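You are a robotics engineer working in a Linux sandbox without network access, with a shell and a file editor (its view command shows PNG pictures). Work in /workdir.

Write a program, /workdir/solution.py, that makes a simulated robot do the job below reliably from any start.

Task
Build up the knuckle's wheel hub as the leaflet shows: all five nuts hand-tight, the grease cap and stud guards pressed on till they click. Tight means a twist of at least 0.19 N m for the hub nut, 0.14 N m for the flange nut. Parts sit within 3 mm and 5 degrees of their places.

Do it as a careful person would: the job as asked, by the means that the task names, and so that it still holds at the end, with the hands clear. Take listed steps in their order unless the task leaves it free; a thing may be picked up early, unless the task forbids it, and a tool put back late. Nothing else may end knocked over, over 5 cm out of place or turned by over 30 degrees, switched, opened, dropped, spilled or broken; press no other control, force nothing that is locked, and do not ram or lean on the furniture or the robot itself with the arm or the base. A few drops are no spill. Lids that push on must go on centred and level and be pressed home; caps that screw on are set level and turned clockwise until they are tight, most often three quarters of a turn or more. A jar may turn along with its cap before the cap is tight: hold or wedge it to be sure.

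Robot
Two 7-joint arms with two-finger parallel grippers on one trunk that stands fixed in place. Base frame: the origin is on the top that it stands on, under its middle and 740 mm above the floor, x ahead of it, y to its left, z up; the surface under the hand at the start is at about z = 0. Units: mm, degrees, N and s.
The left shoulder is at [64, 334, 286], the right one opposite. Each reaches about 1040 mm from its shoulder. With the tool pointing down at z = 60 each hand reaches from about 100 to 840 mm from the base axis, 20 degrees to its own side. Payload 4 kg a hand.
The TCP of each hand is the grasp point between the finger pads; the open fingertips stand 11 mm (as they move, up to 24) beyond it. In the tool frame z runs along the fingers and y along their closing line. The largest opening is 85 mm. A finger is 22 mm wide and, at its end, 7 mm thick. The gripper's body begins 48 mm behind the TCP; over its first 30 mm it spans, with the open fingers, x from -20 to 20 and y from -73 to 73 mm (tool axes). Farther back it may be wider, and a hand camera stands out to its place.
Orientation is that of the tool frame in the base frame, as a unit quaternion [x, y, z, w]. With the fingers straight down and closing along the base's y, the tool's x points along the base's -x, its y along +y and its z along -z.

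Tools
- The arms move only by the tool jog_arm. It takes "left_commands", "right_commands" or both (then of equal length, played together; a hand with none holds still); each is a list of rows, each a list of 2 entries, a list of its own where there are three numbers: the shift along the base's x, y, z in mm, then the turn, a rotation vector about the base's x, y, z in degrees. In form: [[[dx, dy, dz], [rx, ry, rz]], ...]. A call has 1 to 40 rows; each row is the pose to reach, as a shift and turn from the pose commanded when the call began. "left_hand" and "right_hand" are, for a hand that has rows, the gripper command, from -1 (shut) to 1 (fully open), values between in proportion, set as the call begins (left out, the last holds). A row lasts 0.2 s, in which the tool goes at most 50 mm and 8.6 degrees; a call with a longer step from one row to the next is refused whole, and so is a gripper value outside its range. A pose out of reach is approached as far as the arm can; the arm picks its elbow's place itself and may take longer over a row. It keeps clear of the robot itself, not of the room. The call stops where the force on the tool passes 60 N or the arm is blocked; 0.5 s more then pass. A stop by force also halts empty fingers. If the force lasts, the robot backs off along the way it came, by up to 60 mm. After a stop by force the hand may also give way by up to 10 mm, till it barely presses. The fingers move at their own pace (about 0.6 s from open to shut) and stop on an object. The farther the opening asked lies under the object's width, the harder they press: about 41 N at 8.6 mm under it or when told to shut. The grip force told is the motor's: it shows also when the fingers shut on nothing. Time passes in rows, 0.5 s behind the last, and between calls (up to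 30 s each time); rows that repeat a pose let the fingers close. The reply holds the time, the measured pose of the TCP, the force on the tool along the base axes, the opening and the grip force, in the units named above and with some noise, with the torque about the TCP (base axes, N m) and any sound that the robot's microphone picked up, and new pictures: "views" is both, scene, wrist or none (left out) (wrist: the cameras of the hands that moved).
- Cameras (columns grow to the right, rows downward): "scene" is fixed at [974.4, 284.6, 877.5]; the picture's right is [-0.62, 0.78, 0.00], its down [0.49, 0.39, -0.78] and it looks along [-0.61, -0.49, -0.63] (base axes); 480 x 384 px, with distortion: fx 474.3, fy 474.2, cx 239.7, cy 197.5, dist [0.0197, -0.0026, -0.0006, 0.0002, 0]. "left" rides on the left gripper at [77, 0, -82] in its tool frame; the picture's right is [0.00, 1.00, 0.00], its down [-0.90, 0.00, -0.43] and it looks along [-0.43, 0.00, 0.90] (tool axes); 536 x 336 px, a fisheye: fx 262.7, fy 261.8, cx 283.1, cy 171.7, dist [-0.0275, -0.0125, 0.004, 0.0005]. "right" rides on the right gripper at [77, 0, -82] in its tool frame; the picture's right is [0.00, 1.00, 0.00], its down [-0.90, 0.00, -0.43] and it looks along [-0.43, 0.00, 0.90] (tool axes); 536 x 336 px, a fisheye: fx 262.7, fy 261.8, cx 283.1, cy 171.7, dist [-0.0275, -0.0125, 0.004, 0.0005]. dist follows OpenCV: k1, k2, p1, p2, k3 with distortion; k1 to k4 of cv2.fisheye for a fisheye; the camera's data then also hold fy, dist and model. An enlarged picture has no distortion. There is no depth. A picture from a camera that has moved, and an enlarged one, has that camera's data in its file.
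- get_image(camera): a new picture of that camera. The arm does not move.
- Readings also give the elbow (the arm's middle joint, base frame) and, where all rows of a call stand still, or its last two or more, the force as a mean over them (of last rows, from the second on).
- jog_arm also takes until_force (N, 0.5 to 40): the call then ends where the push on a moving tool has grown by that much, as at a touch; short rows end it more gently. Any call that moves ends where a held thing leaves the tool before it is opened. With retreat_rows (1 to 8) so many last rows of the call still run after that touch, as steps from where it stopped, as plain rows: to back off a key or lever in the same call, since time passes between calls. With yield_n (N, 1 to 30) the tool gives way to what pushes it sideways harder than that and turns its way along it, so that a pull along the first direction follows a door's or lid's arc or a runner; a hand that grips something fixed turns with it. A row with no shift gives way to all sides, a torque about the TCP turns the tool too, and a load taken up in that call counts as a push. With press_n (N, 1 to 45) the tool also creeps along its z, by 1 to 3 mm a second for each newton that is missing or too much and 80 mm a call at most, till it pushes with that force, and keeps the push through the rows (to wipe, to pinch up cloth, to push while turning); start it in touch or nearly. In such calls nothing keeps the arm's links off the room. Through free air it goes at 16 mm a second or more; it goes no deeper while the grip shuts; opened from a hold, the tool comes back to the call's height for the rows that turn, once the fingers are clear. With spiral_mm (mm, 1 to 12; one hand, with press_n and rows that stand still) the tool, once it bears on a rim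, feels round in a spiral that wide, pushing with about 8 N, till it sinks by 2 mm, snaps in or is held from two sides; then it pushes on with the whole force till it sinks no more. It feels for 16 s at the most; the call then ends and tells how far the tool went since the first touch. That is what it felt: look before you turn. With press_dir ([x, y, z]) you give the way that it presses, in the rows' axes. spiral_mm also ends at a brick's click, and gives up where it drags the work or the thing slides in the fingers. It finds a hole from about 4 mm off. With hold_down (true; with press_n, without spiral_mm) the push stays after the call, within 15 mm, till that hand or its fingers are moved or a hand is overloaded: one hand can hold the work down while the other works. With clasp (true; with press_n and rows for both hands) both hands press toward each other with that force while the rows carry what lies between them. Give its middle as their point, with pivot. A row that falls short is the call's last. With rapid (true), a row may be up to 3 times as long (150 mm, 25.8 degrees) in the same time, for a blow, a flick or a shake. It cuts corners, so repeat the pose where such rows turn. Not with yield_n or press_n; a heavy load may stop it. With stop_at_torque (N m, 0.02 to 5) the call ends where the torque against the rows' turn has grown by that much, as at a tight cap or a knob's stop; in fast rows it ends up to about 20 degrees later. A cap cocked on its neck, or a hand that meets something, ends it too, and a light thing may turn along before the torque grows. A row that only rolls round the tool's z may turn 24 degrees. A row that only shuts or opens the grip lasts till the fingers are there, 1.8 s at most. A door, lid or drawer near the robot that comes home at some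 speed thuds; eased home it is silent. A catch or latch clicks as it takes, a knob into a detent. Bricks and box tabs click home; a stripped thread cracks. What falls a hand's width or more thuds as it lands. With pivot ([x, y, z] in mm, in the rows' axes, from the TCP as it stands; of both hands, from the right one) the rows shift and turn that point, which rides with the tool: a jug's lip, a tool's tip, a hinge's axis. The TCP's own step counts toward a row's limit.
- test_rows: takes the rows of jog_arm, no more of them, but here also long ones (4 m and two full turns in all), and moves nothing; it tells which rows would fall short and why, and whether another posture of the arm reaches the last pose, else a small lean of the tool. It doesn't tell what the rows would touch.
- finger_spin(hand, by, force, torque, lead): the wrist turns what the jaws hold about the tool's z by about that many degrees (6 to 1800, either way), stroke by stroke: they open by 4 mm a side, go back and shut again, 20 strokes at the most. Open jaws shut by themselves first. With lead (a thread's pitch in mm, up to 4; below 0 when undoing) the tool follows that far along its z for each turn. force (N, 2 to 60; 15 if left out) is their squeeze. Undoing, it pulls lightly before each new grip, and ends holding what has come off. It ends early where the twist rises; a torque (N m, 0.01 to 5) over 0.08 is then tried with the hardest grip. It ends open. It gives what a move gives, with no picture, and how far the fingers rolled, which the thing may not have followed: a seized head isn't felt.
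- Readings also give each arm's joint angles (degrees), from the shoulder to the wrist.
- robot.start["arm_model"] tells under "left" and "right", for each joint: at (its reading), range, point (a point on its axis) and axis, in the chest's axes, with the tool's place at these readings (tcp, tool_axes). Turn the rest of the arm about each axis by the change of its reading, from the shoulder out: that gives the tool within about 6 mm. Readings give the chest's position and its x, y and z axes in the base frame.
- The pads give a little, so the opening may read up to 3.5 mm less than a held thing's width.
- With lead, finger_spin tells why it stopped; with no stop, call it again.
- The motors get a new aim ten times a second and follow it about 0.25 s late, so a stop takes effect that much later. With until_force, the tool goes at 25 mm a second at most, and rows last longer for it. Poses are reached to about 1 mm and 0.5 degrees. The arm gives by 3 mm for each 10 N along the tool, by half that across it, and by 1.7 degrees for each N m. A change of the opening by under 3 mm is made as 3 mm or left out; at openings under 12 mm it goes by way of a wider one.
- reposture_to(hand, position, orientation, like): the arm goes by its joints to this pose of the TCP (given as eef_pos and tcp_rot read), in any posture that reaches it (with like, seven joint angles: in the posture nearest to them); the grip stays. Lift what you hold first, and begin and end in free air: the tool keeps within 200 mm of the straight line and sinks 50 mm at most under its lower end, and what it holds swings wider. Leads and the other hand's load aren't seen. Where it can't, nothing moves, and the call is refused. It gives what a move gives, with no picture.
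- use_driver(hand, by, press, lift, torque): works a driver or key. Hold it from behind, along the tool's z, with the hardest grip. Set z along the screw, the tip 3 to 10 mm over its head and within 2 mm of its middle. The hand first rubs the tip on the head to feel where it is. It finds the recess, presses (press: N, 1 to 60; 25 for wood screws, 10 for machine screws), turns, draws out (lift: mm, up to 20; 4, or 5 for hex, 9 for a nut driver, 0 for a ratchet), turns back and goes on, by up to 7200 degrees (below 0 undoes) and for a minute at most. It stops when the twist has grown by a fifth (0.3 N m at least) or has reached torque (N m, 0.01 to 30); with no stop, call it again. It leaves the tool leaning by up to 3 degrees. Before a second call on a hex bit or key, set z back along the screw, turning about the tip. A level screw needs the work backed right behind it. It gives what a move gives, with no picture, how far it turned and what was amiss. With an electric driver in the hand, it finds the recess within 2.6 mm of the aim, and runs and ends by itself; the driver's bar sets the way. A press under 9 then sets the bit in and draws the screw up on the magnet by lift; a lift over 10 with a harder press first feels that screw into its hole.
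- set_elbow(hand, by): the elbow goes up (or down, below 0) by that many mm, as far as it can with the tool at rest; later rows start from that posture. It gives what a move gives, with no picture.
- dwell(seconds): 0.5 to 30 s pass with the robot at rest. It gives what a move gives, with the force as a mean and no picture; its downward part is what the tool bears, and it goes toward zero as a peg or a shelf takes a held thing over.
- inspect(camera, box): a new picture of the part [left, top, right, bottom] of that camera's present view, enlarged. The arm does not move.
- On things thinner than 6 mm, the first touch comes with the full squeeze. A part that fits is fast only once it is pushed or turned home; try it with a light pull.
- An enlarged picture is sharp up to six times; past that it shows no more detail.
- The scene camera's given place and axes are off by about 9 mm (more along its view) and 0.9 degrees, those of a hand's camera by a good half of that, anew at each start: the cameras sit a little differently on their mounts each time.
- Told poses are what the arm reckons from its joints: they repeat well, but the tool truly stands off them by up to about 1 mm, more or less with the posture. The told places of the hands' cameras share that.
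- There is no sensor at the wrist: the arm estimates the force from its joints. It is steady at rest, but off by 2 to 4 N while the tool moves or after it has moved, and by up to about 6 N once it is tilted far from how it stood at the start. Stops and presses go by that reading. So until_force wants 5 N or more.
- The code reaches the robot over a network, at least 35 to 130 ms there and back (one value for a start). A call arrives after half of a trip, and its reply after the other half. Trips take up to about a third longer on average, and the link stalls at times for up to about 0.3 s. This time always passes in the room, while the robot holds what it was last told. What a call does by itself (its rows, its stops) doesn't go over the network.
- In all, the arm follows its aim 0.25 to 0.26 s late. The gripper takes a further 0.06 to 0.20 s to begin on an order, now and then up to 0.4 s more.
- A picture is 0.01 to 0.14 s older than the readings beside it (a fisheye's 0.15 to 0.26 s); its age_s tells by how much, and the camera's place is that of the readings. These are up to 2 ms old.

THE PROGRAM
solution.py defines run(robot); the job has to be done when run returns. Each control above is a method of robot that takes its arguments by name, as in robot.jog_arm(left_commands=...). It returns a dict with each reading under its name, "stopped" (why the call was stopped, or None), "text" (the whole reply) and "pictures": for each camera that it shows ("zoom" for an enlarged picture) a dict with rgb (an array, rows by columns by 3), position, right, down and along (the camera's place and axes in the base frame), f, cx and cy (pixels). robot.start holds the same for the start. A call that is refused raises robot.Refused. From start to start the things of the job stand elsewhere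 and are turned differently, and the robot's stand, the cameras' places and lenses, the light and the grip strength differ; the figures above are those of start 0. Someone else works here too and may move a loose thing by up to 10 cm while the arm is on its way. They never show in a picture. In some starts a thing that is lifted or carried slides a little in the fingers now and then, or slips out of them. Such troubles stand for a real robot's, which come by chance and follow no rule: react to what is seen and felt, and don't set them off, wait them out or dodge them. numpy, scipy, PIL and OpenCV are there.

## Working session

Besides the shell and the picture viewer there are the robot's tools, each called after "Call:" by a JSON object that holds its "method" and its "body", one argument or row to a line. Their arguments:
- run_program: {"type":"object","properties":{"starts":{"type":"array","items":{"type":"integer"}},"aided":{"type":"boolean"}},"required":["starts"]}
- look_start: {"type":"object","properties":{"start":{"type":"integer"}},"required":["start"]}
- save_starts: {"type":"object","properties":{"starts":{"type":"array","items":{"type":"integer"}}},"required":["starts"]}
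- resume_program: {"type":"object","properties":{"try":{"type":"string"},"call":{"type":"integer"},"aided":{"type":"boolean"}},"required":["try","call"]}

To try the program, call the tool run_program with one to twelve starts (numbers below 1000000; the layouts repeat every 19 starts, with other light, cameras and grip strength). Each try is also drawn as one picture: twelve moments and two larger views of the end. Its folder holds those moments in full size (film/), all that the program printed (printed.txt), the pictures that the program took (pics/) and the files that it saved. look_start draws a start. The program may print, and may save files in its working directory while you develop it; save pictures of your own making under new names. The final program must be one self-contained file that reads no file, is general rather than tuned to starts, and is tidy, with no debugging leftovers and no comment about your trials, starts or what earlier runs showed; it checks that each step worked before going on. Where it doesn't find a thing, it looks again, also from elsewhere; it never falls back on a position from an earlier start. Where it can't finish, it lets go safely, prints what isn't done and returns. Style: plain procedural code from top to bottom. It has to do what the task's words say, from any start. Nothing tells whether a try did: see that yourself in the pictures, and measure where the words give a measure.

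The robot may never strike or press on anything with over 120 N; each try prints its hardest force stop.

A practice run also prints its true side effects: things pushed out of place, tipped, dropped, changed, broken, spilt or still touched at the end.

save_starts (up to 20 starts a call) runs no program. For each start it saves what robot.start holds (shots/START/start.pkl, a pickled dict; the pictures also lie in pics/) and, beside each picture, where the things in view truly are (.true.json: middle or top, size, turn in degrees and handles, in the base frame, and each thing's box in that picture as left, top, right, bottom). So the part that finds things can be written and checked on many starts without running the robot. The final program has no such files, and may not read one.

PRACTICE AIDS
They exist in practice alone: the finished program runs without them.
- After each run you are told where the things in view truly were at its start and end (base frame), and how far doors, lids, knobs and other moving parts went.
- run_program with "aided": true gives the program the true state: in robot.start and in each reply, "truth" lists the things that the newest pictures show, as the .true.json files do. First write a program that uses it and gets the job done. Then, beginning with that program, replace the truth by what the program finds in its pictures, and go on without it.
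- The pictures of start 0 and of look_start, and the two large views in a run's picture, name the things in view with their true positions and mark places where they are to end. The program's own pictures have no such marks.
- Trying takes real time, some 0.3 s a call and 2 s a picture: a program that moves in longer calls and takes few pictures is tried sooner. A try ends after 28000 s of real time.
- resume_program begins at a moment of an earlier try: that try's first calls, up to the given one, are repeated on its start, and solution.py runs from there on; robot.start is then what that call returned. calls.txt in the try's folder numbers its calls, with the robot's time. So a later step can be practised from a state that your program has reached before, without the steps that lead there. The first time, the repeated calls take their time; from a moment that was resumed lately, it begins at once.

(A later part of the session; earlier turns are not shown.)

```bash
cd /workdir; wc -l src/*.py; cat src/00_head.py src/02_frames.py src/05_shapes.py
```

```text
   19 src/00_head.py
   56 src/02_frames.py
  127 src/05_shapes.py
  120 src/07_models.py
   88 src/10_motion.py
  164 src/20_camera.py
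   32 src/30_knuckle.py
  222 src/35_finding.py
  161 src/40_planning.py
  989 total
import cv2
import numpy as np
from scipy.ndimage import binary_erosion
from scipy.optimize import least_squares
from scipy.spatial import cKDTree
from scipy.spatial.transform import Rotation as Rot

X, Y, Z = np.eye(3)
FLIP = np.diag([1.0, -1.0, -1.0])

SHOULDER = {'left': np.array([60.0, 330.0, 285.7]), 'right': np.array([60.0, -330.0, 285.7])}
UPPER_ARM, FOREARM, WRIST_TO_TCP = 420.8, 314.4, 309.5
JOINT_LIMITS = np.array([175, 126, 175, 145, 175, 117, 175])

world = {}
readings = {}
things = []
fitted = []

# ---------------------------------------------------------------- frames

def turn(axis, degrees):
    """Rotation matrix about an axis."""
    axis = np.asarray(axis, float)
    return Rot.from_rotvec(axis / np.linalg.norm(axis) * degrees, degrees=True).as_matrix()


def frame(place=(0, 0, 0), axes=np.eye(3)):
    pose = np.eye(4)
    pose[:3, :3], pose[:3, 3] = axes, place
    return pose


def upright(x, y, z=0.0, yaw=0.0):
    return frame([x, y, z], turn(Z, yaw))


def facing_down(yaw, lean=0.0):
    """Tool axes with the camera toward yaw and the wrist leaning that way by lean."""
    return turn(Z, yaw) @ turn(Y, lean) @ FLIP


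def shifted(pose, shift):
    return frame(pose[:3, 3] + shift, pose[:3, :3])


def placed(pose, points):
    return np.asarray(points, float) @ pose[:3, :3].T + pose[:3, 3]


def wrapped(degrees, period=360.0):
    return (degrees + period / 2) % period - period / 2


def heading(vector):
    return np.degrees(np.arctan2(vector[1], vector[0]))


def angle_between(a, b):
    return np.degrees(np.arctan2(np.linalg.norm(np.cross(a, b)), np.dot(a, b)))


def tipping(start, end):
    """The shortest rotation that takes one direction into another."""
    axis = np.cross(start, end)
    if np.linalg.norm(axis) < 1e-9:
        axis = np.cross(start, X if abs(start[0]) < 0.9 else Y)
    return turn(axis, angle_between(start, end))


def gap(a, b):
    """Distance and angle between two poses."""
    return np.linalg.norm(a[:3, 3] - b[:3, 3]), np.degrees(Rot.from_matrix(a[:3, :3].T @ b[:3, :3]).magnitude())


# ---------------------------------------------------------------- shapes

def lathe(profile, at=(0, 0)):
    """A round piece from (radius, height) pairs, bottom to top."""
    radii, heights = np.array(profile, float).T
    return dict(at=np.array(at, float), radii=radii, heights=heights)


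def rod(radius, low, high, at=(0, 0)):
    return lathe([(radius, low), (radius, high)], at)


def prism(corners, low, high):
    """An upright piece over the convex hull of the corners."""
    corners = cv2.convexHull(np.array(corners, np.float32))[:, 0].astype(float)
    sides = np.roll(corners, -1, 0) - corners
    normals = sides[:, ::-1] * [1, -1] / np.linalg.norm(sides, axis=1)[:, None]
    return dict(corners=corners, normals=normals, limits=(normals * corners).sum(1), heights=np.array([low, high], float))


def block(x0, x1, y0, y1, low, high):
    return prism([(x0, y0), (x1, y0), (x1, y1), (x0, y1)], low, high)


def circle(radius, count, at=(0, 0), first=0.0, span=None):
    angles = np.radians(first + (np.arange(count) * 360 / count if span is None else np.linspace(0, span, count)))
    return np.array(at) + radius * np.stack([np.cos(angles), np.sin(angles)], 1)


def four(x, y):
    return [(x, y), (-x, y), (-x, -y), (x, -y)]


def within(piece, points):
    z = points[..., 2]
    hit = (z >= piece['heights'][0]) & (z <= piece['heights'][-1])
    flat = points[hit][:, :2]
    if 'radii' in piece:
        hit[hit] = np.hypot(*(flat - piece['at']).T) <= np.interp(z[hit], piece['heights'], piece['radii'])
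    else:
        hit[hit] = (flat @ piece['normals'].T <= piece['limits']).all(1)
    return hit


def solid_at(shape, points):
    hit = np.any([within(piece, points) for piece in shape['pieces']], 0)
    for hole in shape['holes']:
        hit[hit] = ~within(hole, points[hit])
    return hit


def lumps_of(piece):
    """A piece as convex lumps, each given by its corners."""
    if 'radii' not in piece:
        return [np.array([(*c, z) for z in piece['heights'] for c in piece['corners']])]
    rims = [[(*c, z) for c in circle(r, 24, piece['at'])] for r, z in zip(piece['radii'], piece['heights'])]
    return [np.array(a + b) for a, b in zip(rims, rims[1:]) if a[0][2] < b[0][2]]


def lines_of(piece, spacing):
    """Points on the rims and corners of a piece, each with its tangent."""
    rows = []
    if 'radii' in piece:
        for radius, z in zip(piece['radii'], piece['heights']):
            rows += [(*(piece['at'] + radius * c), z, -c[1], c[0], 0)
                     for c in circle(1, max(16, int(2 * np.pi * radius / spacing)), first=z)]
        return np.array(rows)
    low, high = piece['heights']
    for k, (a, b) in enumerate(zip(piece['corners'], np.roll(piece['corners'], -1, 0))):
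        length = np.linalg.norm(b - a)
        count = max(1, round(length / spacing))
        rows += [(*(a + (b - a) * (i + 0.5) / count), z, *((b - a) / length), 0) for i in range(count) for z in (low, high)]
        if piece['normals'][k] @ piece['normals'][k - 1] < 0.8:
            rows += [(*a, z, 0, 0, 1) for z in np.arange(low + spacing / 2, high, spacing)]
    return np.array(rows)


def make_shape(pieces, holes=(), spacing=1.0, **facts):
    """A solid with its creases, and a cloud of points that fills it."""
    shape = dict(pieces=pieces, holes=holes, spacing=spacing, **facts)
    lines = np.vstack([lines_of(piece, spacing) for piece in [*pieces, *holes]])
    points, tangents = lines[:, :3], lines[:, 3:]
    across = np.cross(tangents, np.where(np.abs(tangents[:, 2:]) > 0.9, X, Z))
    ring = circle(1, 24, first=7.5)
    around = ring[:, :1, None] * across + ring[:, 1:, None] * np.cross(tangents, across)
    full = solid_at(shape, points + 0.15 * around)
    share = full.mean(0)
    crease = (share > 0.1) & (share < 0.9) & (np.abs(share - 0.5) > 0.06)
    outward = (around * ~full[..., None]).sum(0)[crease]
    shape['creases'] = points[crease], tangents[crease], outward / np.linalg.norm(outward, axis=1)[:, None]
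    shape['lumps'] = [lump for piece in pieces for lump in lumps_of(piece)]
    shape['hull'] = np.vstack(shape['lumps'])
    low, high = shape['hull'].min(0), shape['hull'].max(0)
    cell = np.minimum(np.minimum(4.0, 2 * spacing), (high - low) / 10)
    lattice = np.stack(np.meshgrid(*[np.arange(a + c / 2, b, c) for a, b, c in zip(low, high, cell)]), -1)
    inside = solid_at(shape, lattice)
    shape['filling'] = lattice[inside]
    skin = np.vstack([shape['creases'][0], lattice[inside & ~binary_erosion(inside)]])
    shape['skin'] = skin[np.unique(np.round(skin / (1.5 * spacing + 0.5)), axis=0, return_index=True)[1]]
    shape['painted'] = shape['filling'][shape['filling'][:, 2] > shape.get('bare', 0)]
    shape['middle'], shape['size'] = (low + high) / 2, high - low
    return shape


def edges_from(shape, eye):
    """The creases and outlines that an eye (in the shape's frame) sees, as points and tangents."""
    points, tangents, outward = ([part] for part in shape['creases'])
    for piece in shape['pieces']:
        if 'radii' not in piece:
            continue
        toward = eye[:2] - piece['at']
        for k in np.flatnonzero(np.diff(piece['radii']) == 0):
            radius = piece['radii'][k]
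            z = np.arange(piece['heights'][k] + shape['spacing'] / 2, piece['heights'][k + 1], shape['spacing'])
            if radius >= np.linalg.norm(toward):
                continue
            spread = np.degrees(np.arccos(radius / np.linalg.norm(toward)))
            for side in circle(1, 2, first=heading(toward) - spread, span=2 * spread):
                points.append(np.c_[np.tile(piece['at'] + radius * side, (len(z), 1)), z])
                tangents.append(np.tile(Z, (len(z), 1)))
                outward.append(np.tile([*side, 0], (len(z), 1)))
    points, tangents, outward = np.vstack(points), np.vstack(tangents), np.vstack(outward)
    rays = (eye - points) / np.linalg.norm(eye - points, axis=1)[:, None]
    steps = np.r_[np.geomspace(0.3, 10, 16), np.arange(13, 0.8 * np.linalg.norm(shape['size']), 3)]
    seen = ~solid_at(shape, points + 0.12 * outward + steps[:, None, None] * rays).any(0)
    seen &= np.abs((rays * tangents).sum(1)) < 0.97
    return points[seen], tangents[seen]
```

```bash
cd /workdir; cat src/07_models.py src/10_motion.py
```

```text
# ---------------------------------------------------------------- the things of the job

def eared(radius, ears, ear_radius, root, low, high):
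    """A round flange with tapering ears."""
    return [rod(radius, low, high)] + [
        prism([*circle(ear_radius, 20, at), *circle(root, 2, first=heading(at) + 90)], low, high) for at in ears]


def hexagon(across_flats, low, high, at=(0, 0), first=0.0):
    return prism(circle(across_flats / np.sqrt(3), 6, at, first), low, high)


def mirrored(corners, low, high):
    return prism(corners + [(-x, y) for x, y in corners], low, high)


def bolted(half_x, half_y):
    """The foot plate of a fixture with its two bolts."""
    return [block(-half_x, half_x, -half_y, half_y, 0, 4)] + [rod(5.4, 4, 8, (0, s * (half_y - 7.6))) for s in (1, -1)]


STUDS = four(36, 43)
WHEEL_STUDS = four(34.6, 34.6)
EARS = [(90, 64), (90, -64)]

# A part's frame has z along its axis, pointing up once it is fitted. "rests" are the tilts at which it can lie
# on the bench; "period" is the turn after which it looks the same (0 for round parts).
SHAPES = {
    'bush': make_shape(
        [lathe([(4.6, 0), (5.6, 1), (5.6, 20), (10, 20), (10, 29.2), (9.2, 30)])], [rod(3.2, 0, 30)],
        colour='gold', rests=(0, 78, 90, 180), period=0),
    'sensor': make_shape(
        [lathe([(3.7, 0), (3.7, 14), (8, 14), (8, 26.4), (6, 28), (6, 38)])], [rod(3.8, 30, 38)],
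        colour='blue', bare=14, rests=(0, 90, 180), period=0),
    'shield': make_shape(
        [rod(68, 0, 2), prism([(0, 0), *circle(99.2, 33, first=50, span=160)], 0, 16)],
        [rod(39, 0, 2), rod(96.8, 2, 16)] + [rod(5.7, 0, 2, at[::-1]) for at in STUDS], 2.5,
        colour='grey', rests=(0,), period=360),
    'bearing': make_shape(
        [lathe([(31, 0), (31, 25.3), (26, 25.3), (26, 43), (25.2, 44), (21.7, 44), (21.7, 47.2), (21.1, 48)])]
        + eared(39, [at[::-1] for at in STUDS], 12, 24, 25.3, 30.6),
        [rod(18.5, 0, 48)] + [rod(5.7, 25.3, 30.6, at[::-1]) for at in STUDS], 2.0,
        colour='grey', rests=(0, 180), period=180),
    'flange nut': make_shape(
        [rod(10.5, 0, 1.4), hexagon(16.2, 1.4, 13, first=30)], [rod(5.8, 0, 13)],
        colour='grey', rests=(0, 90, 180), period=60),
    'seal': make_shape([rod(28.5, 0, 8)], [rod(22, 0, 8)], 2.0, colour='red', rests=(0,), period=0),
    'hub': make_shape(
        [lathe([(18, 0), (18, 46), (23, 46), (23, 61.2), (22.2, 62), (19, 62), (19, 65.7)])]
        + eared(30.6, WHEEL_STUDS, 10.2, 19.5, 46, 52) + [lathe([(6, 52), (6, 74.2), (4.6, 76)], at) for at in WHEEL_STUDS],
        [rod(11.5, 0, 64), rod(17.2, 64, 65.7)], 2.0, colour='grey', rests=(0, 57, 180), period=90),
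    'washer': make_shape([rod(16, 0, 3)], [rod(8.5, 0, 3)], 1.5, colour='bright', rests=(0,), period=0),
    'hub nut': make_shape([hexagon(24, 0, 13, first=30)], [rod(8.6, 0, 13)], colour='gold', rests=(0, 90), period=60),
    'cap': make_shape(
        [lathe([(21.6, 0), (21.6, 21), (20, 24)])], [rod(19.6, 0, 20)], 1.5, colour='grey', rests=(0, 90, 180), period=0),
    'guard': make_shape(
        [lathe([(8.6, 0), (8.6, 23), (8, 25)])], [rod(6, 0, 22)], colour='yellow', rests=(0, 90, 180), period=0),
    'hub holder': make_shape(
        [block(-28, 28, -28, 28, 4, 28)] + bolted(28, 44), [rod(19.3, 4, 28)], 2.0,
        colour='grey', rests=(0,), period=180, level=4.0),
    'rack': make_shape(
        [block(-13, 13, -60, 60, 4, 27)] + bolted(13, 76), [rod(5.5, 7, 27, (0, y)) for y in (-42, 0, 42)], 2.0,
        colour='grey', rests=(0,), period=180),
    'washer rest': make_shape(
        [block(-15, 15, -7, 7, 4, 12)] + bolted(17.5, 24), [], 1.5,
        colour='grey', rests=(0,), period=180, level=12.0),
}
FIXTURES = ('hub holder', 'rack', 'washer rest')

SPINDLE = make_shape([lathe([(11, 232), (11, 271), (8, 275.8), (8, 290.3), (6.6, 292)])]
                     + [lathe([(5, 232), (5, 250.2), (3.6, 252)], at) for at in STUDS])
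PLATE = make_shape([block(-190, 68, -139, 126, 0, 10)], spacing=3.0)
KNUCKLE = make_shape(
    [rod(7, 10, 16, (x, y)) for x in (-178, 57) for y in (-126, 113)]
    + [rod(25, 10, 150), rod(15, 10, 165, (25, -115)), block(-58, 58, 68, 110, 10, 42), rod(60, 226, 229),
       mirrored([(14, 129), (30, 122), (42, 95), (42, 55)], 40, 80), mirrored([(30, 120), (47, 106), (52, 30)], 80, 104),
       mirrored([(42, 113), (55, 95), (56, 20)], 104, 135), mirrored([(48, 105), (57, 90), (60, 0)], 135, 170),
       prism([(-56, 94), (56, 94), (80, 50), (80, -60), (55, -80), (-66, -80), (-75, -20)], 150, 224),
       prism([(-149, -62), (-149, -100), (-60, -85), (-60, 5)], 150, 195),
       prism([(-112, -48), (-100, -74), (-60, -80), (-60, 0)], 195, 214),
       prism([(-40, -85), (55, -75), (50, -143), (5, -143)], 160, 216)]
    + [rod(16, 186, 224, at) for at in EARS], spacing=3.0)
TRUNK = make_shape(
    [rod(54, 0, 85), block(-110, 76, -37, 37, 80, 108), rod(25, 100, 800, (8, 0))]
    + [lathe([(48, 0), (48, 150), (72, 210), (72, 340)], at[:2]) for at in SHOULDER.values()], spacing=4.0)
# How a part is held: the height of the fingertips on it, the top of the zone they hold, its width there,
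# and the places (x, y, turn of the hand).
ALL_ROUND = [(0, 0, yaw) for yaw in range(0, 360, 15)]
GRIPS = {
    'bush': (21, 30, 20, ALL_ROUND),
    'sensor': (14.5, 26, 16, ALL_ROUND),
    'shield': (3.5, 16, 3, [(*at, heading(at) + side) for at in circle(98, 7, first=85, span=90) for side in (90, -90)]),
    'bearing': (32.5, 43, 52, ALL_ROUND),
    'flange nut': (4.5, 13, 20, ALL_ROUND),
    'seal': (1.5, 8, 57, ALL_ROUND),
    'hub': (53.5, 61, 46, [(0, 0, yaw) for yaw in range(0, 360, 90)]),
    'washer': (-1, 3, 32, ALL_ROUND),
    'hub nut': (2.5, 13, 24, [(0, 0, yaw) for yaw in range(30, 360, 60)]),
    'cap': (8, 21, 43, ALL_ROUND),
    'guard': (9, 23, 17, ALL_ROUND),
}
BENCH = np.array([[-50.0, -990.0], [512.0, 390.0]])


def tip_reach(width):
    """How far the fingertips stand beyond the TCP at this opening."""
    return 24.2 - 0.94 * (57.15 - np.sqrt(57.15 ** 2 - (width / 2 - 4.9) ** 2))


def gripper_boxes(width):
    """The hand as boxes in the tool frame: low and high corners."""
    half, tip = width / 2, tip_reach(width)
    finger = [(11, half, half + 7, tip - 38, tip), (11, half, half + 13.5, tip - 46, tip - 6),
              (15, half - 1, half + 26, tip - 50, tip - 39), (16, half - 1, min(half + 43, 74), tip - 66, tip - 45),
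              (20, half - 1, min(half + 58, 74), -80, tip - 64)]
    boxes = [[(-x, min(s * a, s * b), low), (x, max(s * a, s * b), high)] for x, a, b, low, high in finger for s in (1, -1)]
    return np.array(boxes + [[(-20, -45, -102), (20, 45, -48)], [(-56, -20, -125), (-20, 20, -84)],
                             [(30, -24, -130), (101, 24, -84)], [(30, -48, -180), (82, 48, -148)]])



# ---------------------------------------------------------------- the right arm does the work

def act(control, **arguments):
    reply = getattr(world['robot'], control)(**arguments)
    readings.update(reply)
    return reply


def tool():
    return frame(readings['right_eef_pos'], Rot.from_quat(readings['right_tcp_rot']).as_matrix())


def opening():
    return readings['right_opening']


def wrist_of(pose):
    return pose[:3, 3] - WRIST_TO_TCP * pose[:3, 2]


def joints_for(pose, hand='right'):
    """Joint angles with the elbow up, and the least room to a joint limit in degrees."""
    side = 1 if hand == 'right' else -1
    reach = wrist_of(pose) - SHOULDER[hand]
    length, swing = np.linalg.norm(reach), heading(reach)
    if not 200 < length < UPPER_ARM + FOREARM - 12:
        return None, -90.0
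    lift = np.degrees(np.arccos((UPPER_ARM ** 2 + length ** 2 - FOREARM ** 2) / (2 * UPPER_ARM * length)))
    bend = np.degrees(np.arccos((length ** 2 - UPPER_ARM ** 2 - FOREARM ** 2) / (2 * UPPER_ARM * FOREARM)))
    pitch = angle_between(Z, reach) - lift
    rest = (turn(Z, swing) @ turn(Y, pitch + bend)).T @ pose[:3, :3] @ turn(Z, 180)
    twist = wrapped(heading(rest[:, 2]), 180.0)
    rest = turn(Z, -twist) @ rest
    nod = np.degrees(np.arctan2(rest[0, 2], rest[2, 2]))
    roll = heading((turn(Y, -nod) @ rest)[:, 0])
    angles = np.array([side * swing, pitch, 0, bend, -side * twist, nod, -side * roll])
    return angles, min(np.min(JOINT_LIMITS - np.abs(angles)), nod - 12)


def arm_terms(pose):
    """A pose as the arm sees it: swing, reach and height of the wrist, lean and roll of the tool."""
    reach = wrist_of(pose) - SHOULDER['right']
    swing = heading(reach)
    axes = turn(Z, -swing) @ pose[:3, :3]
    lean = tipping(-Z, axes[:, 2])
    return np.array([swing, np.hypot(*reach[:2]), reach[2], *Rot.from_matrix(lean).as_rotvec()[:2],
                     heading((lean.T @ axes)[:, 0])])


def pose_from(terms):
    axes = turn(Z, terms[0]) @ Rot.from_rotvec([terms[3], terms[4], 0]).as_matrix() @ facing_down(terms[5])
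    wrist = SHOULDER['right'] + turn(Z, terms[0]) @ [terms[1], 0, terms[2]]
    return frame(wrist + WRIST_TO_TCP * axes[:, 2], axes)


def perch(pose):
    """The upright pose above everything from which the tool comes down to this one."""
    swing, reach, _, _, _, roll = arm_terms(pose)
    return pose_from([min(swing, 66), np.clip(reach, 250, 470), 430 + WRIST_TO_TCP - SHOULDER['right'][2], 0, 0,
                      np.clip(roll, -160, 160)])


def line(start, end, step=40.0):
    """Poses along the straight way from start to end."""
    distance, angle = gap(start, end)
    count = int(max(1, np.ceil(distance / step), np.ceil(angle / 7)))
    spin = Rot.from_matrix(end[:3, :3] @ start[:3, :3].T).as_rotvec()
    return [frame(start[:3, 3] + (end[:3, 3] - start[:3, 3]) * k / count,
                  Rot.from_rotvec(spin * k / count).as_matrix() @ start[:3, :3]) for k in range(1, count + 1)]


def arc(start, end, step=40.0):
    """Poses round the shoulder from start to end; the last joint never passes its limit."""
    a, b = arm_terms(start), arm_terms(end)
    count = len(line(start, end, step))
    while True:
        poses = [start] + [pose_from(a + (b - a) * k / count) for k in range(1, count + 1)]
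        excess = (np.array([gap(p, q) for p, q in zip(poses, poses[1:])]) / [1.1 * step, 7.7]).max()
        if excess <= 1:
            return poses[1:]
        count = int(np.ceil(count * excess))


def rows_for(start, poses):
    return [[(pose[:3, 3] - start[:3, 3]).tolist(),
             Rot.from_matrix(pose[:3, :3] @ start[:3, :3].T).as_rotvec(degrees=True).tolist()] for pose in poses]
```

```bash
cd /workdir; cat src/20_camera.py src/30_knuckle.py
```

```text
# ---------------------------------------------------------------- the hand's camera

def project(view, points):
    local = (points - view['pose'][:3, 3]) @ view['pose'][:3, :3]
    return view['centre'] + view['f'] * local[..., :2] / np.maximum(local[..., 2:], 1.0)


def outline_mask(view, point_sets, grow=2):
    mask = np.zeros(view['rgb'].shape[:2], np.uint8)
    for points in point_sets:
        pixels = (8 * np.clip(project(view, points), -3000, 3000)).round().astype(np.int32)
        cv2.fillConvexPoly(mask, cv2.convexHull(pixels), 1, shift=3)
    return cv2.dilate(mask, np.ones((2 * grow + 1,) * 2)) > 0


def shape_mask(view, shape, pose, grow=2):
    return outline_mask(view, [placed(pose, corners) for corners in shape['lumps']], grow)


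def aim_view(view):
    """Sets the camera's pose from the mount, and masks the fingers."""
    view['pose'] = view['tool'] @ world['mount']
    corners = [[(x, y, z) for x in box[:, 0] for y in box[:, 1] for z in box[:, 2]]
               for box in gripper_boxes(view['opening'])[:11]]
    view['fingers'] = outline_mask(view, [placed(view['tool'], box) for box in corners])


def make_view(picture, pose, width):
    tone = np.log(picture['rgb'].astype(np.float32) + 16)
    view = dict(rgb=picture['rgb'], tone=cv2.GaussianBlur(tone, (0, 0), 0.9), f=picture['f'],
                centre=np.array([picture['cx'], picture['cy']]), tool=pose, opening=width)
    aim_view(view)
    return view


def lookup(image, pixels, outside):
    column, row = np.round(pixels[..., 0]).astype(int), np.round(pixels[..., 1]).astype(int)
    inside = (column >= 2) & (row >= 2) & (column < image.shape[1] - 2) & (row < image.shape[0] - 2)
    return np.where(inside, image[row * inside, column * inside], outside)


def visible_edges(view, shape, pose, hidden):
    """The edges of a shape that show in a view, in the shape's frame, and their share of all that face it."""
    points, tangents = edges_from(shape, placed(np.linalg.inv(pose), view['pose'][:3, 3]))
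    shown = ~lookup(hidden, project(view, placed(pose, points)), True)
    return points[shown], tangents[shown], shown.mean() if len(shown) else 0.0


def edge_pulls(view, pose, points, tangents, reach):
    """For each edge point: how far across the nearest edge of the picture lies (pixels), how much that
    counts, and how the point's pixel moves with a shift of the point."""
    spots = placed(pose, points)
    pixels = project(view, spots)
    slopes = np.stack([(project(view, spots + 0.01 * axis) - pixels) / 0.01 for axis in (X, Y, Z)], 2)
    along = np.einsum('nij,nj->ni', slopes, tangents @ pose[:3, :3].T)
    normal = along[:, ::-1] * [1, -1] / np.linalg.norm(along, axis=1)[:, None]
    offsets = np.arange(-reach - 1, reach + 1.01, 0.5)
    probes = (pixels[:, None] + offsets[:, None] * normal[:, None]).astype(np.float32)
    sideways = (1.5 * normal[:, None, ::-1] * [1, -1]).astype(np.float32)
    tones = sum(cv2.remap(view['tone'], probes + k * sideways, None, cv2.INTER_LINEAR, borderMode=cv2.BORDER_REPLICATE)
                for k in (-1, 0, 1)) / 3
    steep = np.linalg.norm(tones[:, 2:] - tones[:, :-2], axis=2)
    before, here, after = steep[:, :-2], steep[:, 1:-1], steep[:, 2:]
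    offsets = offsets[2:-2]
    merit = ((here >= before) & (here > after)) * np.minimum(here / 0.06, 1) * np.exp(-(offsets / reach) ** 2)
    best, rows = merit.argmax(1), np.arange(len(spots))
    before, here, after = before[rows, best], here[rows, best], after[rows, best]
    fine = np.clip((before - after) / (2 * (before - 2 * here + after) - 1e-9), -1, 1)
    weight = (merit[rows, best] > 0) * np.clip((here - 0.015) / 0.05, 0, 1)
    return offsets[best] + 0.5 * fine, weight, np.einsum('ni,nij->nj', normal, slopes)


def nudged(pose, step, centre):
    """The pose after a small shift and a small turn (radians) about a centre."""
    spin = Rot.from_rotvec(step[3:]).as_matrix()
    return frame(centre + step[:3] + spin @ (pose[:3, 3] - centre), spin @ pose[:3, :3])


def fit(view, shape, pose, play, hidden, reach=2.5, axes=np.eye(3)):
    """Moves a shape onto its edges in the view. Play is how far it may be off, along and about the axes
    (mm, degrees); reach is how far edges are sought (mm). Gives the pose and the share of edges that agree."""
    scale = view['f'] / np.linalg.norm(placed(pose, shape['middle']) - view['pose'][:3, 3])
    freedom = np.kron(np.eye(2), axes) * np.r_[play[:3], np.radians(play[3:])]
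    moved = np.zeros(6)
    for turn_count, pixels in enumerate(np.geomspace(max(reach * scale, 2.0), 1.5, 8)):
        if turn_count % 3 == 0:
            points, tangents, _ = visible_edges(view, shape, pose, hidden)
        if len(points) < 12:
            return pose, 0.0
        centre = placed(pose, shape['middle'])
        pull, weight, slope = edge_pulls(view, pose, points, tangents, np.ceil(2 * pixels) / 2)
        rows = np.c_[slope, np.cross(placed(pose, points) - centre, slope)] @ freedom
        step = np.zeros(6)
        for _ in range(4):
            trust = 0.15 * weight / (1 + ((pull - rows @ step) / (0.4 * pixels)) ** 2)
            step = np.linalg.solve(rows.T @ (rows * trust[:, None]) + np.eye(6), rows.T @ (trust * pull) - moved)
        moved += step
        pose = nudged(pose, freedom @ step, centre)
    return pose, float(np.mean(weight * np.exp(-0.5 * (pull - rows @ step) ** 2)))


def grain(view):
    """The direction of the picture's edges as a double angle, as long as the edge is strong (1 at most)."""
    if 'grain' not in view:
        dx, dy = (cv2.Sobel(view['tone'], cv2.CV_32F, *order, scale=1 / 8) for order in ((1, 0), (0, 1)))
        energy = cv2.GaussianBlur(np.dstack([(dx * dx - dy * dy).sum(2), (2 * dx * dy).sum(2)]), (0, 0), 0.8)
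        size = np.linalg.norm(energy, axis=2) + 1e-9
        view['grain'] = (energy[..., 0] + 1j * energy[..., 1]) / size * np.clip((np.sqrt(size) - 0.01) / 0.04, 0, 1)
    return view['grain']


def sweep(view, shape, pose, shifts, hidden, spins=((0, 0, 0),), keep=20):
    """Tries a pose at many shifts and small turns (rotation vectors); gives the best poses and their scores."""
    centre, middle = shifts.mean(0), placed(pose, shape['middle'])
    points, tangents = edges_from(shape, placed(np.linalg.inv(shifted(pose, centre)), view['pose'][:3, 3]))
    chosen = np.random.default_rng(0).permutation(len(points))[:144]
    spins = np.radians(spins)
    turns = Rot.from_rotvec(spins).as_matrix().transpose(0, 2, 1)
    points = middle + (placed(pose, points[chosen]) - middle) @ turns
    along = project(view, points + centre + tangents[chosen] @ pose[:3, :3].T @ turns) - project(view, points + centre)
    wanted = -np.exp(-2j * np.arctan2(along[..., 1], along[..., 0]))
    field = np.where(hidden, np.nan, grain(view))
    spin, shift = np.divmod(np.arange(len(spins) * len(shifts)), len(shifts))
    total = np.zeros(len(spin))
    for first in range(0, len(chosen), 16):
        found = lookup(field, project(view, points[spin, first:first + 16] + shifts[shift, None]), np.nan)
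        agree = np.maximum((found * wanted[spin, first:first + 16]).real, 0) ** 2 / (np.abs(found) + 1e-6)
        total += np.nan_to_num(agree, nan=0.25).sum(1)
        best = np.argsort(-total)[:max(keep, len(total) // 3)]
        spin, shift, total = spin[best], shift[best], total[best]
    return ([nudged(pose, np.r_[shifts[j], spins[i]], middle) for i, j in zip(spin[:keep], shift[:keep])],
            total[:keep] / len(chosen))


def grid(centre, half, step):
    span = np.arange(-(half // step), half // step + 1) * step
    return np.stack(np.meshgrid(centre[0] + span, centre[1] + span, [0.0]), -1).reshape(-1, 3)


def camera_pose(aim, distance, axes, ray=(-0.3, 0.0, 0.954)):
    """The tool's pose from which the camera sees a point at that distance, along that ray of the tool."""
    return frame(aim - axes @ (world['mount'][:3, 3] + distance * np.array(ray)), axes)


def box_round(points, pose, least=30):
    """The part of the fisheye picture that holds the points."""
    lens = world['lens']
    local = placed(np.linalg.inv(pose @ world['mount']), points)
    off = np.hypot(local[:, 0], local[:, 1]) + 1e-9
    angle = np.arctan2(off, local[:, 2])
    bent = angle * np.polyval([*lens['dist'][::-1], 1], angle ** 2)
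    pixels = [lens['cx'], lens['cy']] + local[:, :2] * (bent / off)[:, None] * [lens['f'], lens['fy']]
    size = np.array(lens['rgb'].shape[1::-1])
    low, high = np.clip(pixels.min(0), 0, size), np.clip(pixels.max(0), 0, size)
    half = np.maximum((high - low) / 2, least)
    centre = np.clip((low + high) / 2, half, size - half)
    return [int(v) for v in (*(centre - half), *(centre + half))]


def look(points=None, box=None):
    """An enlarged picture of the right hand's camera that holds the points."""
    reply = act('inspect', camera='right', box=box or box_round(np.asarray(points), tool('right')))
    return make_view(reply['pictures']['zoom'], tool('right'), opening('right'))


# ---------------------------------------------------------------- finding the knuckle, and the camera's true mount

def spot_knuckle(view):
    """The pose of the knuckle by its spindle and studs, or None."""
    camera = view['pose']
    below = camera[:3, 3] + camera[:3, :3] @ [*((268 - view['centre']) / view['f']), 1] * (camera[2, 3] - 260)
    guesses = []
    for yaw in range(-12, 13, 3):
        poses, scores = sweep(view, SPINDLE, upright(0, 0, 0, yaw), grid(below, 130, 1.2), view['fingers'])
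        guesses += [(scores[k], poses[k]) for k in (0, 5)]
    fits = [fit(view, SPINDLE, pose, [4, 4, 6, 1, 1, 2], view['fingers'])
            for _, pose in sorted(guesses, key=lambda guess: -guess[0])[:5]]
    pose, agreement = max(fits, key=lambda result: result[1])
    return pose if agreement > 0.4 else None


def solve_mount(sightings, knuckle):
    """The camera's mount and the knuckle's pose that explain all sightings (tool pose, knuckle in the camera)."""
    def guess(x):
        return (world['mount'] @ frame(x[:3], Rot.from_rotvec(x[3:6], degrees=True).as_matrix()),
                upright(knuckle[0, 3] + x[6], knuckle[1, 3] + x[7], x[8], heading(knuckle[:3, 0]) + x[9]))

    def misses(x):
        mount, pose = guess(x)
        errors = [np.linalg.inv(pose) @ hand @ mount @ seen for hand, seen in sightings]
        return np.concatenate([np.r_[(placed(e, 260 * Z) - 260 * Z) / [0.4, 0.4, 0.6],
                                     Rot.from_matrix(e[:3, :3]).as_rotvec(degrees=True) / [0.2, 0.2, 0.1]]
                               for e in errors] + [x / [6, 6, 6, 1, 1, 1, 20, 20, 0.3, 3]])

    return guess(least_squares(misses, np.zeros(10), loss='soft_l1').x)
```

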